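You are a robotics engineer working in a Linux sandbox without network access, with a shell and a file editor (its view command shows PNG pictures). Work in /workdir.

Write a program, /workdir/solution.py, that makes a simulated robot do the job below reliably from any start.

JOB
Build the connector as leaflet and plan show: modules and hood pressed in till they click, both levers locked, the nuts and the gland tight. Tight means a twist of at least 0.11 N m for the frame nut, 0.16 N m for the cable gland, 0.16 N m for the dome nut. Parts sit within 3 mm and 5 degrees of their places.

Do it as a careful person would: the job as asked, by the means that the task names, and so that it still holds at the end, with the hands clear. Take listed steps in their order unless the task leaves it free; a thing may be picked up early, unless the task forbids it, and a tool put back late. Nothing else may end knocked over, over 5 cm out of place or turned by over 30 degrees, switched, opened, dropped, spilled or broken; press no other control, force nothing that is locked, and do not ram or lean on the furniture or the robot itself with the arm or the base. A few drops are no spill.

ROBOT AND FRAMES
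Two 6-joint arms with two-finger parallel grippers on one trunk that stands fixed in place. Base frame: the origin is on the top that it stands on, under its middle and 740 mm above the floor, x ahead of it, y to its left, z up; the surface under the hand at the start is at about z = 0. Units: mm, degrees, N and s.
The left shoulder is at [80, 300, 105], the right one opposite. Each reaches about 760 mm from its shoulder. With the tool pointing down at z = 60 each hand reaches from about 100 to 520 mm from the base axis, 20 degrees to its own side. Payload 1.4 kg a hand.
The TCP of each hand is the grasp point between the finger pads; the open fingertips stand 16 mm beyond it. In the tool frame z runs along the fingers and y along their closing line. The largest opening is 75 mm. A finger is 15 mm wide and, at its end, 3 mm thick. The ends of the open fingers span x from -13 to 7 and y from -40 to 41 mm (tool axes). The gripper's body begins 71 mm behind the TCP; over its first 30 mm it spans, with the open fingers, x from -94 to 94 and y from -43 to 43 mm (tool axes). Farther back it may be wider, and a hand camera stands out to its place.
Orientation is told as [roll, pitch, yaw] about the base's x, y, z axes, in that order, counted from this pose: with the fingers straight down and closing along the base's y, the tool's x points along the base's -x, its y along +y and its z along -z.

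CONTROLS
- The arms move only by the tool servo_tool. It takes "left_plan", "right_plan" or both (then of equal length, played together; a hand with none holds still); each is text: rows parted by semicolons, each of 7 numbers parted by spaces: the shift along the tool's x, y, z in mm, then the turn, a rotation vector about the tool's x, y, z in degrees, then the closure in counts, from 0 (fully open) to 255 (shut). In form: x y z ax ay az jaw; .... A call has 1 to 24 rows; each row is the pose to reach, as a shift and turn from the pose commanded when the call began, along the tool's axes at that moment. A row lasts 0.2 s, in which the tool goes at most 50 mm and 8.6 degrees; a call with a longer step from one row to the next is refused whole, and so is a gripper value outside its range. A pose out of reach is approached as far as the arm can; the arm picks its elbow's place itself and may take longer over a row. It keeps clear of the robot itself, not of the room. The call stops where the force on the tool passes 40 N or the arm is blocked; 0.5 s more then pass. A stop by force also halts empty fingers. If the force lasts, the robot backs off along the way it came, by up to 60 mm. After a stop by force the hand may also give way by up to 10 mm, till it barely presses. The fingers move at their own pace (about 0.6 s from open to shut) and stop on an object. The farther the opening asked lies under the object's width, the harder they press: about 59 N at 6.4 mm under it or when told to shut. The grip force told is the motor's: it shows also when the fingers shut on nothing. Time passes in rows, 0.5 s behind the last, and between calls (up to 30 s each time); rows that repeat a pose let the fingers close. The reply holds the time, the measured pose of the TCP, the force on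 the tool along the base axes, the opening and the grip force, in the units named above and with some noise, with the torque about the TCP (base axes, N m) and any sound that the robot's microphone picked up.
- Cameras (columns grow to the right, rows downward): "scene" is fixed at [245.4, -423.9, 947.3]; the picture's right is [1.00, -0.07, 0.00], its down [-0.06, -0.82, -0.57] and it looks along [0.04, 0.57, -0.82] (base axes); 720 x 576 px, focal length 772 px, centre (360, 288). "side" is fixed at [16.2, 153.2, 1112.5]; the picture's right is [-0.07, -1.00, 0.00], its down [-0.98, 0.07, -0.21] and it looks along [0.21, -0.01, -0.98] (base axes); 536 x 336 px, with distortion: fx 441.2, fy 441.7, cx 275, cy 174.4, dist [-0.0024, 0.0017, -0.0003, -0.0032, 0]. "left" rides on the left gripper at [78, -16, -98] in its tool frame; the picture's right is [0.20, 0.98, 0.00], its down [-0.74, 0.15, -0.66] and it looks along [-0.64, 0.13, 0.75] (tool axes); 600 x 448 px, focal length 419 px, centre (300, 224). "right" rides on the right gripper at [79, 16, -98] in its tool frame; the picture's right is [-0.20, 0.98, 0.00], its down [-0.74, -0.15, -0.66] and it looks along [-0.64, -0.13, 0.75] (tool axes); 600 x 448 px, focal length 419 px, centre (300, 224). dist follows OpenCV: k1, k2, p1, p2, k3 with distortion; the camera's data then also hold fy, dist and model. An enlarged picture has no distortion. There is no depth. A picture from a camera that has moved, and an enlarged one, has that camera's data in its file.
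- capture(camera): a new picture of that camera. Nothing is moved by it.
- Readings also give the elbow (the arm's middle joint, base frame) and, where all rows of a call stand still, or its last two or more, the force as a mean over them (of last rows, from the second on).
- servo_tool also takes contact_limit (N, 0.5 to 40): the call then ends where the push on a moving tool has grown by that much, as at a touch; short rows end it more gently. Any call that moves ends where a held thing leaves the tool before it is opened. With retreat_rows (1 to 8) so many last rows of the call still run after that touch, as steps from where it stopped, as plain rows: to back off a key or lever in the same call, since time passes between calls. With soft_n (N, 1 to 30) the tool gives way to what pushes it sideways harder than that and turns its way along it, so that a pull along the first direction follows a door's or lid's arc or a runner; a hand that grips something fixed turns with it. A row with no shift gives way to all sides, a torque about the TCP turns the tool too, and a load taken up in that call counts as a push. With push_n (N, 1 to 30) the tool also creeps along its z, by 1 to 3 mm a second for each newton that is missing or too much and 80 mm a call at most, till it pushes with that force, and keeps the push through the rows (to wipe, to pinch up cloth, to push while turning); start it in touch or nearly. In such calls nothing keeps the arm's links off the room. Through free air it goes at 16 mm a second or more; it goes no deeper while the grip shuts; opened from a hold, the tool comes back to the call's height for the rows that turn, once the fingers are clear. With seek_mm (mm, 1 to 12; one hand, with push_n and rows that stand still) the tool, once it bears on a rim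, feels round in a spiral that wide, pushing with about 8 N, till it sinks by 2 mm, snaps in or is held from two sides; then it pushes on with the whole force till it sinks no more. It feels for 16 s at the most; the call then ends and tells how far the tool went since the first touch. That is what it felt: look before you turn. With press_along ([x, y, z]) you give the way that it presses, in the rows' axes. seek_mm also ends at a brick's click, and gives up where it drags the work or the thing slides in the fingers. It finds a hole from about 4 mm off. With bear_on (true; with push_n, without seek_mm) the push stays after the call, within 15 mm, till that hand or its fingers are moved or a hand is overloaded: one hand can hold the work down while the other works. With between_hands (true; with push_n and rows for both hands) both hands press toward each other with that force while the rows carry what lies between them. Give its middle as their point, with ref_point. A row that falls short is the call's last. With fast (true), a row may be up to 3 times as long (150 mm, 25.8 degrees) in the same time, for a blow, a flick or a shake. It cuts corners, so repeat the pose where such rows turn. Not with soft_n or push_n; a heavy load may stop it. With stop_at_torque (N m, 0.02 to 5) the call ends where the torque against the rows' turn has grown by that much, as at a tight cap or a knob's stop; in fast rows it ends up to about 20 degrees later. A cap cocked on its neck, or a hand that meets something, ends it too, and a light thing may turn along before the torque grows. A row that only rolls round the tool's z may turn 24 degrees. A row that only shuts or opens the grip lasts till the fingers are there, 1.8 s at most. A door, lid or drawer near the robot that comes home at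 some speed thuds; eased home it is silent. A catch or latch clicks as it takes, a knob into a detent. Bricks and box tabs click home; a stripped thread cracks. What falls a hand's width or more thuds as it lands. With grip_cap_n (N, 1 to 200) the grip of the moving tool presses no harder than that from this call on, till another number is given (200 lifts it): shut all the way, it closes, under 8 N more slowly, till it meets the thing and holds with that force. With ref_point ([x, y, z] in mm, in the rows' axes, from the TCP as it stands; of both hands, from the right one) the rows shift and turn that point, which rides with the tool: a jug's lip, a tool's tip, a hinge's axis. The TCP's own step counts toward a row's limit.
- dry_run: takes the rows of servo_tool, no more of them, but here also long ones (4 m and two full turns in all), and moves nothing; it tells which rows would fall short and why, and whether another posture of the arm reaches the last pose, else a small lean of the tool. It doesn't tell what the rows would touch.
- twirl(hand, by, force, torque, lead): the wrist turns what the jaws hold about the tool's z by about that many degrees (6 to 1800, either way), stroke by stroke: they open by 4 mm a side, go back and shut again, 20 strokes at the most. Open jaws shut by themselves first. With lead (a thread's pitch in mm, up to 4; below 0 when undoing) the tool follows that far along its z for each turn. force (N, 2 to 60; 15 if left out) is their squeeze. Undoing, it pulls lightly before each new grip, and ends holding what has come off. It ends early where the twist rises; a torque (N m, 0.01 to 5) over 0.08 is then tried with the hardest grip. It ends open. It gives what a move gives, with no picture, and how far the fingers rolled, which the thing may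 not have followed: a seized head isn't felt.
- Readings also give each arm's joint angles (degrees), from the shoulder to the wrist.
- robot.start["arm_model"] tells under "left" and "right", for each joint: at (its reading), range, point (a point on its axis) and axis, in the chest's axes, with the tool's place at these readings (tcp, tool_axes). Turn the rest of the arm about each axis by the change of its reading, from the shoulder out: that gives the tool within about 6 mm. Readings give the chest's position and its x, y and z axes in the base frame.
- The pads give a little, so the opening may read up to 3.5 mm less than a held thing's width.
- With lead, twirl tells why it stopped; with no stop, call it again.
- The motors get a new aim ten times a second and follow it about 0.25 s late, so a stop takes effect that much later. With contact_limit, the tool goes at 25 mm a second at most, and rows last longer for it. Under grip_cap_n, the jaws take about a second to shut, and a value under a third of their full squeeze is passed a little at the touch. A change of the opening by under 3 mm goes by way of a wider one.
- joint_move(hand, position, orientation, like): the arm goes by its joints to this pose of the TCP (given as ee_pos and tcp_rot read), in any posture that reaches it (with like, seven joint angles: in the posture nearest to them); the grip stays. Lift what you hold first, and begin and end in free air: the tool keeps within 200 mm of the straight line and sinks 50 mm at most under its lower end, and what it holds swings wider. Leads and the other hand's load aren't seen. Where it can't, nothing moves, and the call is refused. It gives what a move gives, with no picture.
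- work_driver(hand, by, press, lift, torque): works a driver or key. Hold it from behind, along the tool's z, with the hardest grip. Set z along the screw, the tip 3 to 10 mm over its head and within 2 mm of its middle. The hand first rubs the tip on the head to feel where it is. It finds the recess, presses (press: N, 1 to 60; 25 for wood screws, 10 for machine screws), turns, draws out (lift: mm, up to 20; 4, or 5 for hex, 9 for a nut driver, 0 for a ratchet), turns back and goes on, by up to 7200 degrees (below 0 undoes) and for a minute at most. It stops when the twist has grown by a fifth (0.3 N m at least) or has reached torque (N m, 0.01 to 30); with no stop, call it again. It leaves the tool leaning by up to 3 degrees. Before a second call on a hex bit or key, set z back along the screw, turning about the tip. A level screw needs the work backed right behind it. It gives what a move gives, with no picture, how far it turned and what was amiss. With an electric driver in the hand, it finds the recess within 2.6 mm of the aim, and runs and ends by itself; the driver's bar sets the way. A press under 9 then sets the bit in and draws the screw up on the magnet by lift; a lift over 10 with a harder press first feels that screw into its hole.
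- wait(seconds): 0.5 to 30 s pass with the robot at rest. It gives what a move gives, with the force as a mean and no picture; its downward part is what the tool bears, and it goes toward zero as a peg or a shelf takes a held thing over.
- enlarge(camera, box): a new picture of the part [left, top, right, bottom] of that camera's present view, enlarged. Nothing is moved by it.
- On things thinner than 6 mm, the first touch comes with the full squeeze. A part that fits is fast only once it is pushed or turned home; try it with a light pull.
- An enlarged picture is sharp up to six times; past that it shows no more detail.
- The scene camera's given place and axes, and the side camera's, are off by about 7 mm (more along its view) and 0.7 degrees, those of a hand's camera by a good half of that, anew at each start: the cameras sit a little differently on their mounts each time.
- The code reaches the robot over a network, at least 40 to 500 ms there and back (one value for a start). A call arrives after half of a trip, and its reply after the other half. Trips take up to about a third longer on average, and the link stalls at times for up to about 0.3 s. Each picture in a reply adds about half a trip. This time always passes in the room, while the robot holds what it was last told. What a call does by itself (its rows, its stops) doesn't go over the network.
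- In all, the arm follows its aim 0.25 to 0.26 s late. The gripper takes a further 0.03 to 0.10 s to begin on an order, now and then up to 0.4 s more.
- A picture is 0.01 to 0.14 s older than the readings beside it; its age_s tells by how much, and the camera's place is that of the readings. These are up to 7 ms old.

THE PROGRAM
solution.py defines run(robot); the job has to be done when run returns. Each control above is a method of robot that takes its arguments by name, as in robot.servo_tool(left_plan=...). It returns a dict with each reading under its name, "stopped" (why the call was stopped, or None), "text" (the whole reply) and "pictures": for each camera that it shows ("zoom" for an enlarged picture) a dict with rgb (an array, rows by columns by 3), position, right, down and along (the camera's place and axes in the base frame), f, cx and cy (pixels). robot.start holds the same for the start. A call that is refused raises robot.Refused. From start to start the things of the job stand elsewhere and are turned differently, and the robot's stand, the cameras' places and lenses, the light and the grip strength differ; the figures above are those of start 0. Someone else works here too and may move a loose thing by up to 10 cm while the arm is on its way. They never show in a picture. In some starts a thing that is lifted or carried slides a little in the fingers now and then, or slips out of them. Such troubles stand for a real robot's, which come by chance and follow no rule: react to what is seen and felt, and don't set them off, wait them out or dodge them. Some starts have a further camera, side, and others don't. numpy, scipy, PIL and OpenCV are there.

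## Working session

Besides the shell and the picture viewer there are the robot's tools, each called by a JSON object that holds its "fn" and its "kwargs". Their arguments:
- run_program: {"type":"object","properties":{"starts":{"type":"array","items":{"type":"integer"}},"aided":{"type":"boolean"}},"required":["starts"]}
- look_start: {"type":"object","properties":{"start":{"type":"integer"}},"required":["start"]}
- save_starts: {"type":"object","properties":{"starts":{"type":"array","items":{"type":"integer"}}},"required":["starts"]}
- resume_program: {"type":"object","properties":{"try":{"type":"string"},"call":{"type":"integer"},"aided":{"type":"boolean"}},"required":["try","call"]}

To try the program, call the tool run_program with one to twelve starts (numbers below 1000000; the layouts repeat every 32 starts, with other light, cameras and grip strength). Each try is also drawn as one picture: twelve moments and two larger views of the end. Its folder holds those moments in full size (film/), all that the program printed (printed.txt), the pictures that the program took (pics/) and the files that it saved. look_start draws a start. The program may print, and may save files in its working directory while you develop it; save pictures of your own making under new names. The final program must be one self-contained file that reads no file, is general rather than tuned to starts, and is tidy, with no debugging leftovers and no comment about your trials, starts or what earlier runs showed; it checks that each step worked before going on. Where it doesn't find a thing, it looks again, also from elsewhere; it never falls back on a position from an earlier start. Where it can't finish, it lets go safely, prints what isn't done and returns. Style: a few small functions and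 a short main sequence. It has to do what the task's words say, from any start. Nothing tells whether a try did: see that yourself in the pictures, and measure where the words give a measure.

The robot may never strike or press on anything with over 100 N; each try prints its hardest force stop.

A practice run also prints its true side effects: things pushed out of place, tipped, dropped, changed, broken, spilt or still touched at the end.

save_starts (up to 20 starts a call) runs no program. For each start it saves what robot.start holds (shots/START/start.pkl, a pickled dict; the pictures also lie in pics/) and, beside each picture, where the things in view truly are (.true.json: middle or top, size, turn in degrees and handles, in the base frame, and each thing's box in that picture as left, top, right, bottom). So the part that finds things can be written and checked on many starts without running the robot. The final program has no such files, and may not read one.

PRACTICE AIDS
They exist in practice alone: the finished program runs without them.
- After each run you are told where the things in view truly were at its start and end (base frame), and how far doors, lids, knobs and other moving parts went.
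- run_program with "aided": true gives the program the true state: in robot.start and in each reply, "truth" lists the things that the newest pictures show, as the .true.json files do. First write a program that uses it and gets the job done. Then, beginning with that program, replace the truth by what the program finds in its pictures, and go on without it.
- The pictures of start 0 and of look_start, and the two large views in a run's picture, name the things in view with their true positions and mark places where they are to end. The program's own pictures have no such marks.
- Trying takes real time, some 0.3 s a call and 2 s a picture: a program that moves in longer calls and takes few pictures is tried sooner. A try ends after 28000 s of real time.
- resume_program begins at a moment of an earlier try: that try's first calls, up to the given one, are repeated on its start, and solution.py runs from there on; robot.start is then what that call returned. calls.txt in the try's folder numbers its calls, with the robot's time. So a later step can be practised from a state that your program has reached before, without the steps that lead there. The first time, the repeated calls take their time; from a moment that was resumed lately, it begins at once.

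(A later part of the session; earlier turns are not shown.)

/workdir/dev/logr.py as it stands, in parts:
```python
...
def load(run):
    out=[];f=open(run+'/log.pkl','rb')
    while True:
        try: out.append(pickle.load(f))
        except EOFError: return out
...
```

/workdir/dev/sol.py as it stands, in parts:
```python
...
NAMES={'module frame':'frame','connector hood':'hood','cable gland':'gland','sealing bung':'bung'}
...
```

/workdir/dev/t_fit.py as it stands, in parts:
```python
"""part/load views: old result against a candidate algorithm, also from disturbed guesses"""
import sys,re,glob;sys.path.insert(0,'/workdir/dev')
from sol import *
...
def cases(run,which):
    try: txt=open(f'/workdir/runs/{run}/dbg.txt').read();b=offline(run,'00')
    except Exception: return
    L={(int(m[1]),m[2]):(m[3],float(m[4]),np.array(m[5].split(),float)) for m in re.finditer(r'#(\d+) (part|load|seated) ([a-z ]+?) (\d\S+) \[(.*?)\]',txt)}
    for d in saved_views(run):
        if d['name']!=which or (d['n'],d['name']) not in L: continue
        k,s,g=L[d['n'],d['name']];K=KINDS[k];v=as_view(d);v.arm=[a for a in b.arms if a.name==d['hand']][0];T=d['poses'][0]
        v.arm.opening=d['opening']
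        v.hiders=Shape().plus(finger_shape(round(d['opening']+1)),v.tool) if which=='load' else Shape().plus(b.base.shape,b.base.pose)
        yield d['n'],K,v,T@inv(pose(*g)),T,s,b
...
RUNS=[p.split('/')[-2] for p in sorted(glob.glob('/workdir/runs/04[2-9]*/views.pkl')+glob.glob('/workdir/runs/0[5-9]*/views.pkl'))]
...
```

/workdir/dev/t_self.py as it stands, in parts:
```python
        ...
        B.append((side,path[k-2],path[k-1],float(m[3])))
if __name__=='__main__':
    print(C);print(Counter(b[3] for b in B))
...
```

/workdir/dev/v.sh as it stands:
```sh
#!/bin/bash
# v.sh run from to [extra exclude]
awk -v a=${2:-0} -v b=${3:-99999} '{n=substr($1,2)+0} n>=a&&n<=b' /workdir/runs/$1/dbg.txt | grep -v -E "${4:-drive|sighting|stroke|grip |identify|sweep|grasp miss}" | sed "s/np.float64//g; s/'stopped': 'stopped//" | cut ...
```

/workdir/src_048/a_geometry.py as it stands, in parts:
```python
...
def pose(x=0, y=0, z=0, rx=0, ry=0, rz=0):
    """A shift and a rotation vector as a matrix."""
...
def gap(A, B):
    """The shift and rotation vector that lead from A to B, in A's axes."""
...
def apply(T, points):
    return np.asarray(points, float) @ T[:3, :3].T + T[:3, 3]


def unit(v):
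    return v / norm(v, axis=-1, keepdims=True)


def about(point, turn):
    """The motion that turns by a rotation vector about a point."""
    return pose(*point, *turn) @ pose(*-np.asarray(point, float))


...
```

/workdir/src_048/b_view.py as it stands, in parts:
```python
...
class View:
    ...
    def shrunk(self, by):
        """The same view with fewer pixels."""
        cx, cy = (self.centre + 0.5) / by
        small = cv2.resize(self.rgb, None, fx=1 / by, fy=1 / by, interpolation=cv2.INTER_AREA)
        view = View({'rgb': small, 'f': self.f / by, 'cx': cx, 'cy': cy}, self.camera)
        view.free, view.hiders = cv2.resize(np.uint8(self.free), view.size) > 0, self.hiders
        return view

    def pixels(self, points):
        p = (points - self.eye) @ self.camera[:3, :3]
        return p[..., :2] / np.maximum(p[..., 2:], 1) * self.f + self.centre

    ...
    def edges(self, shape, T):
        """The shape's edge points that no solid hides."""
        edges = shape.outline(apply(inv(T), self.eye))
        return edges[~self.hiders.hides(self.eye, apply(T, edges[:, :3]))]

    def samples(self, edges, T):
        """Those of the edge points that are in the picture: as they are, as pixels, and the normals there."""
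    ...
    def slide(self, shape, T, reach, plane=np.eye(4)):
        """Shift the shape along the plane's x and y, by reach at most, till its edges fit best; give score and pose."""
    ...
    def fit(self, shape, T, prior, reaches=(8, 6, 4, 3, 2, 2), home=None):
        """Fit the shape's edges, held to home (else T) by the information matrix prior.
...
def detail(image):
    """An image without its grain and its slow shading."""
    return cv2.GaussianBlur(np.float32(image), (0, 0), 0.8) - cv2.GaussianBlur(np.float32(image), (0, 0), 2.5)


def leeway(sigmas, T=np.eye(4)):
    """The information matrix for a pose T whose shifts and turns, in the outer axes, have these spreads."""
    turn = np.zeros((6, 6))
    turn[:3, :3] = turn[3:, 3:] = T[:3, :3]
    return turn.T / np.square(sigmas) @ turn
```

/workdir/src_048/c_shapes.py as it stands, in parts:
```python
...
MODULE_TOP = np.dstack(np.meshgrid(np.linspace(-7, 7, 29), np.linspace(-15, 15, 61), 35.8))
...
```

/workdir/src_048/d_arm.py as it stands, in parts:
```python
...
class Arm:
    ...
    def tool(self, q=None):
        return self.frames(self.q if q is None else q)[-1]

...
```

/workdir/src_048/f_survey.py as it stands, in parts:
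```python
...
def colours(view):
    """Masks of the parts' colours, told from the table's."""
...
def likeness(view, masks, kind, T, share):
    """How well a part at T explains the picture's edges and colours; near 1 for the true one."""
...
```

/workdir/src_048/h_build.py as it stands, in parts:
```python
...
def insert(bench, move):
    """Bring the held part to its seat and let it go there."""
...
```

```bash
cd /workdir; cat > dev/t_load.py <<'E'
import sys;sys.path.insert(0,'/workdir/dev')
from t_fit import *
import logr
def tilt(T): return np.degrees(np.arccos(T[2,2].clip(-1,1)))
def pat(view,kind,T):
    if not kind.patterns: return 0,0
    facing=unit(view.eye-apply(T,2*kind.middle))@T[:3,2]
    at=np.float32(view.pixels(apply(T,MODULE_TOP)))
    return facing,max(np.abs(cv2.matchTemplate(tone,p,cv2.TM_CCOEFF_NORMED))[2:-2,2:-2].max() for p in kind.patterns for tone in cv2.split(detail(cv2.remap(view.tone,at,None,cv2.INTER_LINEAR))))
def cands(v,K,P):
    held=inv(v.tool)@P;small=v.shrunk(2);ax=v.tool@pose(rx=90);masks=colours(v);out=[]
    for t in [None]+list(range(-36,37,6)):
        G=P if t is None else small.slide(K.shape,v.tool@pose(z=3)@about((0,0,3),(0,t,0))@held,11,ax)[1]
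        T,share,_=v.fit(K.shape,G,leeway((2,2,.6,1,1,3),inv(ax)@G),(10,7,5,3,2,2))
        n=len(v.samples(v.edges(K.shape,T),T)[0])
        out.append((likeness(v,masks,K,T,share),tilt(T),*gap(v.tool,T@inv(P)@v.tool)[[0,2,4]],share,n,*pat(v,K,T)))
    return np.array(out)
def one(run):
    out=[];rng=np.random.default_rng(0)
    try: L=logr.load('/workdir/runs/'+run)
    except Exception: return out
    seen=-99
    for n,K,v,P,T,s,b in cases(run,'load'):
        first=n-seen>8;seen=n
        if not first or s<.1: continue
        tr=[t for t in L[n][3].get('truth',[]) if NAMES.get(t['name'],t['name'])==K.name and norm(np.array(t['centre'])-apply(T,K.middle))<32]
        if not tr: continue
        tr=min(tr,key=lambda t:norm(np.array(t['centre'])-apply(T,K.middle)))
        D=v.tool@about((0,0,3),(0,rng.choice((-1,1))*rng.uniform(12,28),0))@pose(rng.normal(0,1.5),0,rng.normal(0,2))@inv(v.tool)@P
        out.append((run,n,K.name,tr['tilt'],tilt(P),cands(v,K,P),cands(v,K,D)))
    return out
if __name__=='__main__':
    R=sum(Pool(2).map(one,RUNS,1),[]);pickle.dump(R,open('/tmp/load.pkl','wb'));print(len(R))
E
time python3 dev/t_load.py; cat > /tmp/b.py <<'E'
import pickle,numpy as np
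np.set_printoptions(precision=2,suppress=True,linewidth=200)
R=pickle.load(open('/tmp/load.pkl','rb'))
R=[r for r in R if (r[0],r[1]) not in(('043_start44',608),('048_start104',618),('048_start104',636))]
def pick(a,doubt,pw,pb,sc=6):
    s=a[:,0]*(a[:,6]/100)**pw*(1+pb*np.maximum(0,a[:,8]-.35)*(a[:,7]>.08))
    s=s*(1-doubt*(1-np.exp(-(a[:,4]/sc)**2)))*(1-.1*(1-np.exp(-(a[:,2]/6)**2-(a[:,3]/8)**2)))
    return a[s.argmax()]
if __name__=='__main__':
 for doubt in (.1,.2,.3):
  for pw in (0,.15,.3):
   for pb in (0,1,2):
    e=np.array([[abs(pick(r[k],doubt,pw,pb)[1]-r[3]) for k in(5,6)] for r in R])
    print(doubt,pw,pb,'plain >3: %d >5: %d >8: %d   disturbed >4: %d >8: %d'%((e[:,0]>3).sum(),(e[:,0]>5).sum(),(e[:,0]>8).sum(),(e[:,1]>4).sum(),(e[:,1]>8).sum()))
E
python3 /tmp/b.py
```

```text
366
0.1 0 0 plain >3: 19 >5: 7 >8: 6   disturbed >4: 20 >8: 15
0.1 0 1 plain >3: 17 >5: 6 >8: 5   disturbed >4: 19 >8: 14
0.1 0 2 plain >3: 17 >5: 6 >8: 5   disturbed >4: 18 >8: 13
0.1 0.15 0 plain >3: 16 >5: 3 >8: 2   disturbed >4: 16 >8: 10
0.1 0.15 1 plain >3: 15 >5: 3 >8: 2   disturbed >4: 14 >8: 8
0.1 0.15 2 plain >3: 15 >5: 3 >8: 2   disturbed >4: 14 >8: 8
0.1 0.3 0 plain >3: 16 >5: 3 >8: 3   disturbed >4: 14 >8: 8
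0.1 0.3 1 plain >3: 15 >5: 3 >8: 3   disturbed >4: 13 >8: 7
0.1 0.3 2 plain >3: 15 >5: 3 >8: 3   disturbed >4: 13 >8: 7
0.2 0 0 plain >3: 12 >5: 5 >8: 5   disturbed >4: 31 >8: 26
0.2 0 1 plain >3: 10 >5: 4 >8: 4   disturbed >4: 29 >8: 25
0.2 0 2 plain >3: 10 >5: 4 >8: 4   disturbed >4: 28 >8: 24
0.2 0.15 0 plain >3: 10 >5: 3 >8: 3   disturbed >4: 24 >8: 18
0.2 0.15 1 plain >3: 9 >5: 3 >8: 3   disturbed >4: 21 >8: 16
0.2 0.15 2 plain >3: 9 >5: 3 >8: 3   disturbed >4: 21 >8: 16
0.2 0.3 0 plain >3: 10 >5: 3 >8: 3   disturbed >4: 19 >8: 13
0.2 0.3 1 plain >3: 9 >5: 3 >8: 3   disturbed >4: 17 >8: 12
0.2 0.3 2 plain >3: 9 >5: 3 >8: 3   disturbed >4: 17 >8: 12
0.3 0 0 plain >3: 9 >5: 4 >8: 4   disturbed >4: 39 >8: 32
0.3 0 1 plain >3: 7 >5: 3 >8: 3   disturbed >4: 35 >8: 28
0.3 0 2 plain >3: 7 >5: 3 >8: 3   disturbed >4: 34 >8: 27
0.3 0.15 0 plain >3: 8 >5: 4 >8: 4   disturbed >4: 35 >8: 28
0.3 0.15 1 plain >3: 6 >5: 3 >8: 3   disturbed >4: 31 >8: 24
0.3 0.15 2 plain >3: 6 >5: 3 >8: 3   disturbed >4: 31 >8: 24
0.3 0.3 0 plain >3: 6 >5: 3 >8: 3   disturbed >4: 32 >8: 25
0.3 0.3 1 plain >3: 5 >5: 3 >8: 3   disturbed >4: 29 >8: 22
0.3 0.3 2 plain >3: 5 >5: 3 >8: 3   disturbed >4: 29 >8: 22
real	3m8.686s
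user	5m4.729s
sys	0m8.116s
```

```bash
cd /workdir; dev/v.sh 048_start101 0 1300 "drive|sighting|stroke|grip |sweep|end |permits" | grep -B14 -A22 TROUBLE | cut -c1-140; python3 - <<'E'
import sys;sys.path.insert(0,'/workdir/dev')
import logr,numpy as np
L=logr.load('/workdir/runs/048_start104');last=None
for n,name,kw,d,_ in L:
    for t in d.get('truth',[]):
        if t['name']=='power module' and t['centre'][2]>70 and t['centre'][1]<-30 and t['centre'][2]<100:
            s=(t['centre'],t['tilt'],t['foot_top_z'])
            if s!=last: print(n,s)
            last=s
E
grep -h "pressed\|CHECK" runs/048_start104/dbg.txt
```

```text
#278 CHECKPOINT 02 clock 531.10 cpu 56.11
#280 move frame nut True frame nut left (16, 26) 17.26 18.00 [285.9 -73.5 75.0]
#283 part frame nut 0.80 [0.30 -0.47 -0.14 -0.45 -0.38 -4.80]
#291 grasp miss [-0.78 1.18 0.16 0.04 -0.31 -0.18] [3.00 -0.70 -1.40]
#292 gripped 14.90 16 [-0.15 1.04 0.21 0.05 -0.11 -0.18] [0.70 0.40 -0.30]
#295 load frame nut 0.66 [0.41 0.06 0.17 0.00 -0.28 -0.00] 14.80
#295 work 0.50 [-0.34 -1.01 0.76 -0.01 0.05 -0.20]
#297 load frame nut 0.69 [0.17 0.04 -0.14 0.01 0.09 -0.00] 14.80
#297 work 0.47 [0.31 -1.52 0.07 -0.02 0.09 -0.37]
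#303 lower 9.50 12.05 [1.88 -0.44 12.0 0.20 -0.14 -0.33] [4.10 -5.00 1.60]
#304 lower 3.00 11.97 [1.55 0.48 12.0 0.62 -0.84 0.29] [3.70 -5.60 6.90]
#307 seek 0.86 [9.03 6.30 0.86 0.65 -3.03 0.42] [0.00 -0.50 -0.10]
#310 work 0.53 [1.05 0.31 -0.40 0.01 0.10 -0.16]
#310 seated frame nut 0.02 [0.08 -0.36 2.00 0.12 -0.08 -0.01] 0.07
#310 TROUBLE the frame nut is not in its place
#314 identify ['frame nut'] [277.4 -68.0 89.8] -> 0.11 frame nut 0.01 [282.1 -53.7 85.5]
#317 identify ['frame nut'] [277.4 -68.0 89.8] -> 0.07 frame nut 0.00 [267.8 -56.7 86.9]
#324 identify ['frame nut'] [287.2 -140.2 15.1] -> 0.76 frame nut 0.46 [286.3 -152.7 4.74]
#327 identify ['frame nut'] [287.5 -141.6 10.5] -> 0.70 frame nut 0.46 [284.9 -151.3 4.70]
#330 move frame nut False frame nut right (16, 26) 18.41 9.00 [303.6 -439.0 8.20]
#333 part frame nut 0.84 [-0.83 -1.97 -0.72 -0.11 0.09 0.18]
#338 grasp miss [0.23 0.41 -0.33 0.09 0.05 0.14] [-0.10 -0.80 1.20]
#339 gripped 14.50 16 [0.35 0.07 0.18 0.08 -0.24 -0.15] [-1.50 -0.50 0.10]
#342 load frame nut 0.57 [-0.41 0.14 0.19 -0.03 0.24 0.01] 14.50
#350 move frame nut False frame nut right (16, 26) 45.00 45.00 [144.7 -427.5 0.00]
#353 part frame nut 0.58 [-2.10 1.39 0.77 0.32 0.28 0.06]
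#360 grasp miss [0.18 0.15 0.42 0.26 0.14 -0.05] [-0.20 -0.50 -0.30]
#361 gripped 14.50 16 [-0.61 0.21 -0.03 0.25 -0.16 -0.05] [0.60 -1.20 0.10]
#364 load frame nut 0.61 [0.75 0.13 -0.35 -0.14 -0.03 0.00] 14.50
#370 move frame nut True frame nut right (16, 26) 9.00 9.00 [285.9 -73.5 75.0]
#373 part frame nut 0.69 [-1.79 -1.93 0.51 -0.09 -0.07 -6.19]
#377 grasp miss [0.20 0.09 0.22 0.10 -0.38 0.08] [1.10 -0.70 0.20]
#378 gripped 14.70 16 [0.41 0.24 0.48 0.10 -0.38 0.08] [0.20 -0.70 1.10]
#381 load frame nut 0.80 [-0.42 -0.10 -0.47 -0.39 0.53 -0.00] 14.70
#381 work 0.51 [0.41 0.36 0.72 -0.01 0.06 0.07]
#385 load frame nut 0.82 [-0.06 0.08 0.01 0.17 0.12 0.01] 14.70
#385 work 0.48 [2.18 -1.13 1.12 0.00 -0.02 -0.18]
534 ([282.0, -53.0, 92.0], 4, [73.0, 111.0])
535 ([282.0, -53.0, 90.0], 4, [72.0, 109.0])
544 ([283.0, -52.0, 78.0], 0, [60.0, 96.0])
883 ([282.0, -52.0, 79.0], 3, [60.0, 98.0])
895 ([282.0, -52.0, 79.0], 2, [60.0, 97.0])
#154 CHECKPOINT 00 clock 341.80 cpu 66.68
#184 CHECKPOINT 01 clock 383.00 cpu 69.63
#312 CHECKPOINT 02 clock 674.20 cpu 75.16
#441 CHECKPOINT 03 clock 967.00 cpu 80.67
#460 CHECKPOINT 04 clock 1003.20 cpu 82.26
#480 CHECKPOINT 05 clock 1039.90 cpu 83.86
#544 pressed [-1.75 -0.04 1.41 -0.81 0.28 -0.18] [0.10 0.40 16.2] snap
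#546 CHECKPOINT 06 clock 1145.20 cpu 93.24
#583 pressed [-0.04 1.32 0.99 -0.19 -0.44 0.05] [-0.40 -0.70 16.8] snap
#585 CHECKPOINT 07 clock 1201.90 cpu 97.03
#694 pressed [-0.14 -0.31 1.82 -0.34 -0.07 0.07] [-0.10 0.10 16.8] snap
#696 CHECKPOINT 08 clock 1400.20 cpu 104.93
#767 pressed [3.64 -1.34 -0.25 0.40 1.30 0.03] [0.50 -1.10 18.7] snap
#769 CHECKPOINT 09 clock 1508.50 cpu 112.57
#813 pressed [0.58 0.62 1.45 -0.32 0.50 0.09] [-0.40 -1.00 16.7] snap
#815 CHECKPOINT 10 clock 1576.20 cpu 116.05
#863 pressed [4.03 -0.59 -0.09 -0.28 0.78 -0.12] [0.70 0.30 17.7] snap
#865 CHECKPOINT 11 clock 1649.60 cpu 120.76
#909 pressed [1.98 -1.40 0.78 0.30 1.27 0.12] [0.40 0.00 18.7] snap
#911 CHECKPOINT 12 clock 1721.30 cpu 124.61
#934 CHECKPOINT 13 clock 1753.70 cpu 126.06
#960 CHECKPOINT 14 clock 1795.80 cpu 128.07
#1072 CHECKPOINT 15 clock 2019.70 cpu 137.48
#1105 CHECKPOINT 16 clock 2063.70 cpu 141.20
```

```bash
cd /workdir; for f in runs/04[2-8]*/dbg.txt; do grep -B3 -A1 " seek " <(grep -E " (seek|lower|move|TROUBLE|seated) " $f) | sed "s|^|${f:5:12} |"; done | cut -c1-125 | grep -v "^.* --$" | tail -100; python3 - <<'E'
import sys;sys.path.insert(0,'/workdir/dev')
import logr,numpy as np
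L=logr.load('/workdir/runs/048_start104');last=None
print([(n,t['tilt']) for n,name,kw,d,_ in L[700:900] for t in d.get('truth',[]) if t['name']=='power module' and t['centre'][2]>70 and t['centre'][1]<-30 and t['centre'][2]<100])
E
```

```text
043_start40/ #1540 lower 9.00 16.49 [0.95 0.86 16.5 -0.39 -0.59 -0.05] [2.00 0.60 6.00]
043_start40/ #1543 seek 4.92 [3.22 -0.71 4.92 -0.89 -1.58 -0.09] [0.80 -0.20 -0.80]
043_start40/ #1546 seated air module 0.39 [0.10 0.30 5.09 -0.38 -0.50 1.29]
043_start44/ #763 lower 27.00 27.03 [0.76 -0.03 27.0 -0.14 0.03 0.32] [1.00 -0.60 -2.20]
043_start44/ #764 lower 20.00 22.91 [0.25 -0.51 22.9 0.05 -0.47 0.12] [2.00 0.30 1.00]
043_start44/ #765 lower 13.00 20.98 [0.94 1.25 21.0 0.14 -0.97 0.02] [1.00 -1.10 5.70]
043_start44/ #768 seek 18.80 [-1.12 6.50 18.8 4.48 -1.42 0.54] [4.50 -0.10 1.50]
043_start44/ #779 lower 34.00 35.35 [0.26 1.10 35.3 -0.10 -0.02 0.03] [1.40 -1.00 -1.30]
043_start44/ #782 lower 13.00 13.73 [-0.06 0.26 13.7 -0.20 -0.12 0.01] [1.20 -0.20 -2.40]
043_start44/ #783 lower 6.00 8.21 [0.92 1.82 8.21 0.50 -0.52 0.05] [1.50 1.20 -0.70]
043_start44/ #784 lower -1.00 4.71 [1.21 1.34 4.71 0.60 -0.62 -0.07] [2.90 1.90 3.80]
043_start44/ #787 seek -7.91 [1.33 9.18 -7.91 4.93 -0.01 -0.14] [-0.20 0.90 0.40]
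043_start44/ #790 seated hood 0.69 [-0.40 0.02 -0.17 0.12 -0.41 0.01]
043_start47/ #124 move frame True frame right (36.7, 46.7) 0.63 0.00 [350.7 -229.0 59.5]
043_start47/ #146 lower 13.17 15.70 [-0.03 -0.65 15.7 -0.21 -0.49 0.15] [0.10 0.80 -0.20]
043_start47/ #147 lower 7.33 14.41 [0.73 -0.34 14.4 -0.51 -0.59 0.25] [-0.30 0.50 4.20]
043_start47/ #150 seek 0.37 [-0.74 0.82 0.37 0.39 -1.19 -0.02] [0.60 -0.50 -0.20]
043_start47/ #150 lower 1.50 0.37 [-0.74 0.82 0.37 0.39 -1.19 -0.02] [0.60 -0.50 -0.20]
045_start76/ #469 lower 21.00 20.31 [-0.26 -0.11 20.3 0.15 -0.02 0.02] [-0.30 -0.90 0.90]
045_start76/ #470 lower 15.00 17.31 [-0.19 -0.00 17.3 0.05 -0.02 0.02] [-0.50 -0.70 3.00]
045_start76/ #471 lower 9.00 17.11 [0.96 0.17 17.1 0.15 -0.12 -0.18] [1.20 0.90 9.80]
045_start76/ #474 seek 17.93 [1.81 0.03 17.9 1.94 -1.16 0.47] [0.20 -0.40 0.70]
045_start76/ #483 lower 33.00 32.80 [0.25 0.58 32.8 0.01 0.13 -0.00] [0.70 0.20 1.40]
045_start76/ #772 lower 27.00 26.99 [0.69 0.42 27.0 -0.12 -0.11 0.26] [0.70 -1.30 -0.50]
045_start76/ #773 lower 20.00 22.29 [-0.57 0.33 22.3 -0.02 -0.02 -0.14] [3.20 -1.70 0.00]
045_start76/ #774 lower 13.00 21.85 [-0.32 0.63 21.9 -0.13 -0.72 -0.13] [2.00 -0.70 8.60]
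045_start76/ #777 seek 22.38 [-1.39 1.44 22.4 2.47 -1.97 -0.08] [-0.50 0.20 -0.80]
045_start76/ #786 lower 34.00 34.94 [0.13 -0.08 34.9 -0.08 -0.09 -0.12] [0.90 0.40 -2.80]
045_start76/ #787 lower 27.00 27.44 [-0.06 0.48 27.4 0.02 0.01 -0.02] [0.40 0.00 -2.00]
045_start76/ #788 lower 20.00 22.34 [0.73 -0.17 22.3 -0.08 -0.19 -0.03] [2.60 -0.10 0.60]
045_start76/ #789 lower 13.00 22.20 [0.62 -0.16 22.2 -0.20 -1.09 0.03] [1.80 -1.10 9.20]
045_start76/ #792 seek 16.74 [0.95 3.41 16.7 2.94 0.07 0.38] [0.60 0.00 0.60]
045_start76/ #793 lower 6.00 16.41 [1.32 3.31 16.4 2.94 -0.52 0.33] [2.90 -2.10 10.3]
045_start76/ #796 seek 1.09 [2.16 1.82 1.09 -1.30 0.03 0.18] [0.80 -1.00 -0.40]
045_start76/ #797 lower -1.00 0.99 [2.36 2.12 0.99 -1.30 0.03 0.28] [0.70 -1.00 2.30]
045_start79/ #761 lower 21.00 20.87 [0.35 0.44 20.9 -0.09 0.15 -0.02] [-2.50 0.30 -1.60]
045_start79/ #762 lower 15.00 17.90 [-1.00 -1.36 17.9 -0.28 0.25 -0.12] [0.70 1.20 3.80]
045_start79/ #763 lower 9.00 17.53 [-1.05 -1.52 17.5 -0.89 0.46 0.29] [2.00 1.00 8.30]
045_start79/ #766 seek 17.36 [-0.19 -3.31 17.4 -4.01 -0.53 1.31] [0.70 -0.50 -0.10]
045_start79/ #775 lower 33.00 32.64 [0.59 0.95 32.6 -0.41 -0.15 0.03] [4.10 2.60 1.70]
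045_start84/ #482 seated power module 0.83 [0.11 -0.29 11.6 -0.01 0.07 0.84]
045_start84/ #488 move air module True air module right (30.6, 40.6) 26.07 27.00 [279.8 113.5 71.0]
045_start84/ #513 lower 33.00 37.83 [1.82 -1.21 37.8 -0.48 -0.59 -0.38] [0.60 1.20 3.50]
045_start84/ #516 seek 38.55 [6.51 -3.32 38.6 -2.92 -9.04 -0.08] [-1.70 -4.00 -1.70]
045_start84/ #526 lower 33.00 35.87 [-0.22 -0.65 35.9 -0.05 -0.14 -0.07] [-2.30 -4.00 -1.80]
045_start84/ #812 lower 13.00 13.36 [-0.26 -0.54 13.4 -0.29 0.12 0.07] [3.50 -3.20 -1.50]
045_start84/ #813 lower 6.00 7.53 [-0.63 -0.83 7.53 -0.08 -0.07 0.00] [0.90 -0.10 -2.30]
045_start84/ #814 lower -1.00 4.95 [0.35 -1.42 4.95 -0.28 -0.18 0.12] [2.60 -3.90 4.30]
045_start84/ #817 seek -0.30 [-0.57 -0.32 -0.30 -3.41 -0.20 0.18] [-0.10 -0.40 -0.50]
045_start84/ #820 seated hood 0.66 [0.01 0.53 0.02 -0.40 -0.40 0.37]
048_start101 #280 move frame nut True frame nut left (16, 26) 17.26 18.00 [285.9 -73.5 75.0]
048_start101 #303 lower 9.50 12.05 [1.88 -0.44 12.0 0.20 -0.14 -0.33] [4.10 -5.00 1.60]
048_start101 #304 lower 3.00 11.97 [1.55 0.48 12.0 0.62 -0.84 0.29] [3.70 -5.60 6.90]
048_start101 #307 seek 0.86 [9.03 6.30 0.86 0.65 -3.03 0.42] [0.00 -0.50 -0.10]
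048_start101 #310 seated frame nut 0.02 [0.08 -0.36 2.00 0.12 -0.08 -0.01] 0.07
048_start101 #774 lower 21.00 22.87 [1.32 -0.38 22.9 -0.19 0.00 -0.21] [4.30 4.80 2.10]
048_start101 #775 lower 15.00 15.01 [1.27 -0.29 15.0 -0.18 -0.41 0.19] [-1.20 -2.50 -0.80]
048_start101 #776 lower 9.00 13.33 [1.03 -0.45 13.3 -0.09 -0.40 -0.18] [0.80 1.50 1.30]
048_start101 #779 seek 2.84 [0.93 -0.81 2.84 -0.09 -0.49 -0.58] [1.40 1.80 -1.70]
048_start101 #782 seated power module 0.60 [0.43 0.10 2.53 -0.00 0.23 -0.22] 0.56
048_start104 #186 move frame nut True frame nut left (16, 26) 7.96 9.00 [294.9 49.6 75.0]
048_start104 #208 lower 9.50 10.77 [-0.70 -0.24 10.8 0.06 0.11 -0.09] [3.80 -3.50 3.00]
048_start104 #209 lower 3.00 10.38 [-0.51 0.24 10.4 -0.08 -0.16 0.10] [2.70 -3.70 7.70]
048_start104 #212 seek 3.14 [2.71 -0.20 3.14 -1.26 -0.35 0.12] [0.50 -0.40 -0.70]
048_start104 #215 seated frame nut 0.80 [0.55 -0.15 4.95 0.27 0.42 -0.03] 0.66
048_start104 #611 lower 21.00 21.03 [0.27 -0.94 21.0 -0.19 -0.14 -0.12] [-1.10 -0.40 0.00]
048_start104 #612 lower 15.00 18.80 [1.65 -1.08 18.8 -0.46 -0.72 0.10] [0.50 1.10 1.30]
048_start104 #613 lower 9.00 16.85 [3.83 -0.79 16.8 -0.42 -1.32 0.19] [-1.10 -1.00 6.10]
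048_start104 #616 seek 22.11 [7.14 0.83 22.1 -10.0 -12.6 4.80] [-4.10 -2.10 -1.60]
048_start104 #628 lower 33.00 34.39 [0.50 0.04 34.4 -0.36 -0.09 0.29] [3.00 1.90 1.00]
048_start104 #629 lower 27.00 26.27 [-1.18 -0.74 26.3 0.08 -0.13 -0.20] [-2.50 -0.80 -1.00]
048_start104 #630 lower 21.00 22.05 [2.00 -1.85 22.1 -0.23 -0.41 -0.06] [1.20 0.20 0.80]
048_start104 #631 lower 15.00 20.06 [2.33 -2.60 20.1 -0.62 -0.68 -0.09] [3.40 2.30 3.40]
048_start104 #634 seek 20.95 [9.23 -6.26 20.9 -4.34 -11.3 2.89] [3.00 0.90 2.10]
048_start104 #643 lower 33.00 34.61 [-0.20 0.14 34.6 -0.29 0.09 0.10] [-0.40 -0.60 -0.40]
048_start104 #645 lower 21.00 21.50 [-0.02 0.37 21.5 -0.01 -0.13 0.08] [1.00 1.10 1.20]
048_start104 #646 lower 15.00 18.71 [1.44 -1.83 18.7 -0.49 -0.69 0.19] [0.70 1.20 1.80]
048_start104 #647 lower 9.00 17.02 [3.06 -1.29 17.0 -0.74 -1.38 0.10] [1.50 -0.60 3.80]
048_start104 #650 seek 20.84 [7.18 -1.29 20.8 -8.09 -12.4 5.15] [-0.50 -0.40 0.40]
048_start104 #651 TROUBLE the signal module does not go in
048_start104 #847 lower 21.00 20.22 [-0.75 -0.73 20.2 -0.21 -0.10 0.01] [3.00 3.90 2.10]
048_start104 #848 lower 15.00 17.61 [-0.02 -0.47 17.6 -0.21 -0.10 0.11] [3.50 3.10 4.10]
048_start104 #849 lower 9.00 17.23 [0.21 -0.54 17.2 -0.60 -0.59 -0.10] [2.60 2.50 6.20]
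048_start104 #852 seek 4.83 [2.05 -0.20 4.83 -0.69 -1.09 -0.42] [-0.50 -0.30 0.10]
048_start104 #855 seated power module 0.50 [0.19 0.36 4.81 -0.06 -0.09 0.48] 0.55
048_start111 #136 move frame nut True frame nut right (16, 26) 0.21 0.00 [305.8 -183.9 75.0]
048_start111 #159 lower 9.50 11.63 [-0.03 0.80 11.6 0.46 -0.09 -0.02] [0.80 0.60 0.70]
048_start111 #160 lower 3.00 11.17 [0.31 0.65 11.2 1.08 -0.22 0.18] [1.00 0.40 6.70]
048_start111 #163 seek 4.40 [2.25 0.89 4.40 1.20 0.17 -0.71] [0.00 -1.10 -0.10]
048_start111 #166 seated frame nut 0.78 [0.59 0.39 4.91 -0.33 0.26 0.25] 0.50
048_start116 #842 lower 27.00 27.05 [-1.41 -1.04 27.1 -0.28 0.05 0.01] [-3.10 3.70 -5.10]
048_start116 #843 lower 20.00 20.37 [0.43 0.15 20.4 -0.38 -0.06 0.13] [1.30 -2.30 -0.20]
048_start116 #844 lower 13.00 18.15 [0.61 -1.03 18.2 -0.56 -0.56 0.10] [1.40 -0.40 1.70]
048_start116 #847 seek -5.71 [-1.25 2.45 -5.71 2.63 0.24 -0.39] [-0.50 0.90 -3.00]
048_start116 #847 lower 6.00 -5.71 [-1.25 2.45 -5.71 2.63 0.24 -0.39] [-0.50 0.90 -3.00]
048_start127 #679 lower 21.00 20.49 [0.36 -0.52 20.5 0.01 0.02 -0.08] [1.70 -1.80 1.30]
048_start127 #680 lower 15.00 18.76 [0.38 0.13 18.8 0.10 -0.19 0.05] [1.20 0.20 2.00]
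048_start127 #681 lower 9.00 18.14 [0.43 -0.17 18.1 0.87 -0.79 0.14] [1.00 0.90 10.3]
048_start127 #684 seek 19.16 [-0.05 0.58 19.2 1.14 -0.23 1.35] [-0.20 1.60 -0.50]
048_start127 #693 lower 33.00 33.18 [-0.63 -0.65 33.2 -0.02 0.34 -0.07] [0.10 1.20 -0.60]
[(700, 0), (701, 0), (702, 0), (703, 0), (704, 0), (705, 0), (706, 0), (707, 0), (708, 0), (709, 0), (710, 0), (711, 0), (712, 0), (713, 0), (714, 0), (715, 0), (716, 0), (717, 0), (718, 0), (719, 0), (720, 0), (721, 0), (722, 0), (723, 0), (724, 0), (725, 0), (726, 0), (727, 0), (728, 0), (729, 0), (730, 0), (731, 0), (732, 0), (733, 0), (734, 0), (735, 0), (736, 0), (737, 0), (738, 0), (739, 0), (740, 0), (741, 0), (742, 0), (743, 0), (744, 0), (745, 0), (746, 0), (747, 0), (748, 0), (749, 0), (750, 0), (751, 0), (752, 0), (753, 0), (754, 0), (755, 0), (756, 0), (757, 0), (758, 0), (759, 0), (760, 0), (761, 0), (762, 0), (763, 0), (764, 0), (765, 0), (766, 0), (767, 0), (768, 0), (769, 0), (770, 0), (771, 0), (772, 0), (773, 0), (774, 0), (775, 0), (776, 0), (777, 0), (778, 0), (779, 0), (780, 0), (781, 0), (782, 0), (783, 0), (784, 0), (785, 0), (786, 0), (787, 0), (788, 0), (789, 0), (790, 0), (791, 0), (792, 0), (793, 0), (794, 0), (795, 0), (796, 0), (797, 0), (798, 0), (799, 0), (800, 0), (801, 0), (802, 0), (803, 0), (804, 0), (805, 0), (806, 0), (807, 0), (808, 0), (809, 0), (810, 0), (811, 0), (812, 0), (813, 0), (814, 0), (815, 0), (816, 0), (817, 0), (818, 0), (819, 0), (820, 0), (821, 0), (822, 0), (823, 0), (824, 0), (825, 0), (826, 0), (827, 0), (828, 0), (829, 0), (830, 0), (831, 0), (832, 0), (833, 0), (834, 0), (835, 0), (836, 0), (837, 0), (838, 0), (839, 0), (840, 0), (841, 0), (842, 0), (843, 0), (844, 0), (845, 0), (846, 0), (847, 0), (848, 0), (849, 0), (850, 0), (851, 0), (852, 0), (853, 0), (854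, 0), (855, 0), (856, 0), (857, 0), (858, 0), (859, 0), (860, 0), (861, 0), (862, 0), (863, 0), (864, 0), (865, 0), (866, 0), (867, 0), (868, 0), (869, 0), (870, 0), (871, 0), (872, 0), (873, 0), (874, 0), (875, 0), (876, 0), (877, 0), (878, 0), (879, 0), (880, 0), (881, 0), (882, 0), (883, 3), (884, 3), (885, 3), (886, 3), (887, 3), (888, 3), (889, 3), (890, 3), (891, 3), (892, 3), (893, 3), (894, 3), (895, 2), (896, 2), (897, 2), (898, 2), (899, 2)]
```

```bash
cd /workdir; dev/v.sh 048_start104 865 896 "xxx" | cut -c1-200; python3 - <<'E'
import sys;sys.path.insert(0,'/workdir/dev')
import logr,numpy as np
L=logr.load('/workdir/runs/048_start104');last=None
for n,name,kw,d,_ in L[876:897]:
    print(n,name,[(t['name'][:9],t['centre'],t['tilt'],t['foot_top_z']) for t in d.get('truth',[]) if 'hood' in t['name'] or t['name']=='power module' and t['centre'][1]<-30],list(d['pictures']))
E
```

```text
#865 drive 3 {} [283.0 14.6 166.5] [0.80 -0.10 -1.20] 13.90 {}
#865 CHECKPOINT 11 clock 1649.60 cpu 120.76
#866 drive 16 {} [409.2 -298.3 500.1] [0.00 0.40 -2.30] 13.90 {}
#867 permits 3 every row is in reach
#868 permits 3 every row is in reach
#868 move hood True hood left (50.2, 60.2) 17.84 18.00 [294.0 -14.0 59.5]
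#869 drive 1 {} [411.0 302.1 499.1] [0.20 -0.20 -3.20] 74.90 {}
#870 drive 14 {} [361.7 175.5 84.3] [0.80 1.20 0.70] 74.90 {}
#871 part hood 0.63 [0.77 1.76 1.73 -0.17 0.39 0.25]
#872 drive 1 {} [360.7 175.7 83.2] [0.90 -0.50 0.00] 60.60 {}
#873 drive 1 {} [357.7 172.0 80.1] [1.20 -0.30 0.70] 60.60 {}
#874 drive 2 {} [362.3 165.6 61.2] [3.40 0.10 0.90] 60.60 {}
#875 drive 1 {} [363.6 159.1 40.8] [1.90 -0.30 1.90] 60.60 {}
#876 drive 1 {} [364.0 160.0 40.9] [1.80 -0.20 0.40] 60.60 {}
#877 drive 1 {} [364.1 159.9 41.8] [-1.30 0.30 -0.40] 60.60 {}
#877 grasp miss [0.40 -0.24 0.44 0.08 -0.12 -0.10] [-1.30 0.30 -0.40]
#878 drive 1 {} [363.9 159.6 41.8] [-0.40 -0.30 0.20] 50.70 {}
#878 gripped 50.70 50.20 [0.22 -0.57 0.50 0.01 -0.11 -0.00] [-0.40 -0.30 0.20]
#879 drive 3 {} [361.4 162.4 78.3] [-1.90 1.20 -5.00] 50.70 {}
#880 drive 9 {} [286.5 10.5 151.1] [-0.90 2.00 -3.80] 50.70 {}
#881 drive 6 {} [354.8 9.40 149.6] [-2.70 2.10 -3.80] 50.70 {}
#882 load hood 0.36 [-0.11 -1.18 -1.83 0.59 0.02 -0.02] 50.70
#882 work 0.58 [0.87 1.79 0.39 0.01 0.02 0.37]
#883 drive 9 {} [222.8 13.0 146.3] [1.90 -1.80 -1.60] 50.70 {}
#884 load hood 0.38 [-0.11 0.13 0.04 0.03 0.12 0.01] 50.70
#884 work 0.59 [-0.12 -0.94 -0.52 -0.00 0.01 -0.09]
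#885 drive 6 {} [281.4 9.10 156.3] [-6.20 6.00 -7.50] 50.70 {}
#886 drive 1 {} [285.0 8.10 154.2] [-3.10 1.60 -4.00] 50.70 {}
#887 drive 1 {} [285.8 6.80 153.4] [-2.60 3.20 -5.90] 50.70 {}
#888 drive 1 {} [287.3 8.00 152.9] [-1.40 2.20 -4.70] 50.70 {}
#889 drive 1 {} [287.3 7.10 153.4] [-0.50 0.30 -3.70] 50.70 {}
#890 drive 1 {} [287.0 4.80 142.7] [6.00 -6.00 1.20] 50.70 {}
#891 drive 1 {} [288.7 6.90 140.9] [-2.00 0.60 -5.20] 50.70 {}
#892 drive 1 {} [286.2 8.10 141.9] [-0.90 1.80 -4.10] 50.70 {}
#893 drive 1 {} [285.8 7.00 144.1] [3.10 -3.30 -0.80] 50.70 {}
#894 drive 1 {} [288.0 6.20 143.1] [1.40 -1.30 -2.30] 50.70 {}
#895 drive 2 {} [286.8 7.20 136.0] [0.20 -0.70 -2.30] 50.70 {}
#895 lower 34.00 33.33 [-0.66 1.54 33.3 0.41 0.11 0.07] [0.20 -0.70 -2.30]
#896 drive 1 {} [286.3 6.20 129.8] [0.50 -0.70 -2.40] 50.70 {}
#896 lower 27.00 27.20 [-1.17 0.43 27.2 0.11 0.19 0.13] [0.50 -0.70 -2.40]
876 servo_tool [('power mod', [283.0, -52.0, 78.0], 0, [60.0, 96.0]), ('connector', [366.0, 153.0, 33.0], 0, [0.0, 65.0])] []
877 servo_tool [('power mod', [283.0, -52.0, 78.0], 0, [60.0, 96.0]), ('connector', [366.0, 153.0, 33.0], 0, [0.0, 65.0])] []
878 servo_tool [('power mod', [283.0, -52.0, 78.0], 0, [60.0, 96.0]), ('connector', [366.0, 153.0, 33.0], 0, [0.0, 65.0])] []
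879 servo_tool [('power mod', [283.0, -52.0, 78.0], 0, [60.0, 96.0]), ('connector', [362.0, 154.0, 68.0], 2, [33.0, 103.0])] []
880 servo_tool [('power mod', [283.0, -52.0, 78.0], 0, [60.0, 96.0]), ('connector', [282.0, -3.0, 138.0], 2, [103.0, 174.0])] []
881 servo_tool [('power mod', [283.0, -52.0, 78.0], 0, [60.0, 96.0]), ('connector', [351.0, -4.0, 137.0], 2, [101.0, 172.0])] []
882 capture [('power mod', [283.0, -52.0, 78.0], 0, [60.0, 96.0]), ('connector', [351.0, -4.0, 137.0], 2, [101.0, 172.0])] ['left']
883 servo_tool [('power mod', [282.0, -52.0, 79.0], 3, [60.0, 98.0]), ('connector', [217.0, -2.0, 133.0], 2, [97.0, 169.0])] []
884 capture [('power mod', [282.0, -52.0, 79.0], 3, [60.0, 98.0]), ('connector', [216.0, -2.0, 133.0], 3, [97.0, 169.0])] ['left']
885 servo_tool [('power mod', [282.0, -52.0, 79.0], 3, [60.0, 98.0]), ('connector', [276.0, -6.0, 144.0], 0, [112.0, 177.0])] []
886 servo_tool [('power mod', [282.0, -52.0, 79.0], 3, [60.0, 98.0]), ('connector', [279.0, -7.0, 142.0], 0, [109.0, 175.0])] []
887 servo_tool [('power mod', [282.0, -52.0, 79.0], 3, [60.0, 98.0]), ('connector', [280.0, -8.0, 141.0], 0, [108.0, 174.0])] []
888 servo_tool [('power mod', [282.0, -52.0, 79.0], 3, [60.0, 98.0]), ('connector', [282.0, -7.0, 141.0], 1, [108.0, 174.0])] []
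889 servo_tool [('power mod', [282.0, -52.0, 79.0], 3, [60.0, 98.0]), ('connector', [282.0, -8.0, 141.0], 0, [108.0, 174.0])] []
890 servo_tool [('power mod', [282.0, -52.0, 79.0], 3, [60.0, 98.0]), ('connector', [283.0, -9.0, 130.0], 1, [97.0, 164.0])] []
891 servo_tool [('power mod', [282.0, -52.0, 79.0], 3, [60.0, 98.0]), ('connector', [283.0, -8.0, 129.0], 1, [96.0, 162.0])] []
892 servo_tool [('power mod', [282.0, -52.0, 79.0], 3, [60.0, 98.0]), ('connector', [282.0, -6.0, 130.0], 0, [97.0, 162.0])] []
893 servo_tool [('power mod', [282.0, -52.0, 79.0], 3, [60.0, 98.0]), ('connector', [282.0, -7.0, 132.0], 1, [99.0, 165.0])] []
894 servo_tool [('power mod', [282.0, -52.0, 79.0], 3, [60.0, 98.0]), ('connector', [284.0, -8.0, 131.0], 1, [97.0, 165.0])] []
895 servo_tool [('power mod', [282.0, -52.0, 79.0], 2, [60.0, 97.0]), ('connector', [283.0, -7.0, 124.0], 1, [91.0, 157.0])] []
896 servo_tool [('power mod', [282.0, -52.0, 79.0], 2, [60.0, 97.0]), ('connector', [283.0, -8.0, 118.0], 1, [85.0, 151.0])] []
```

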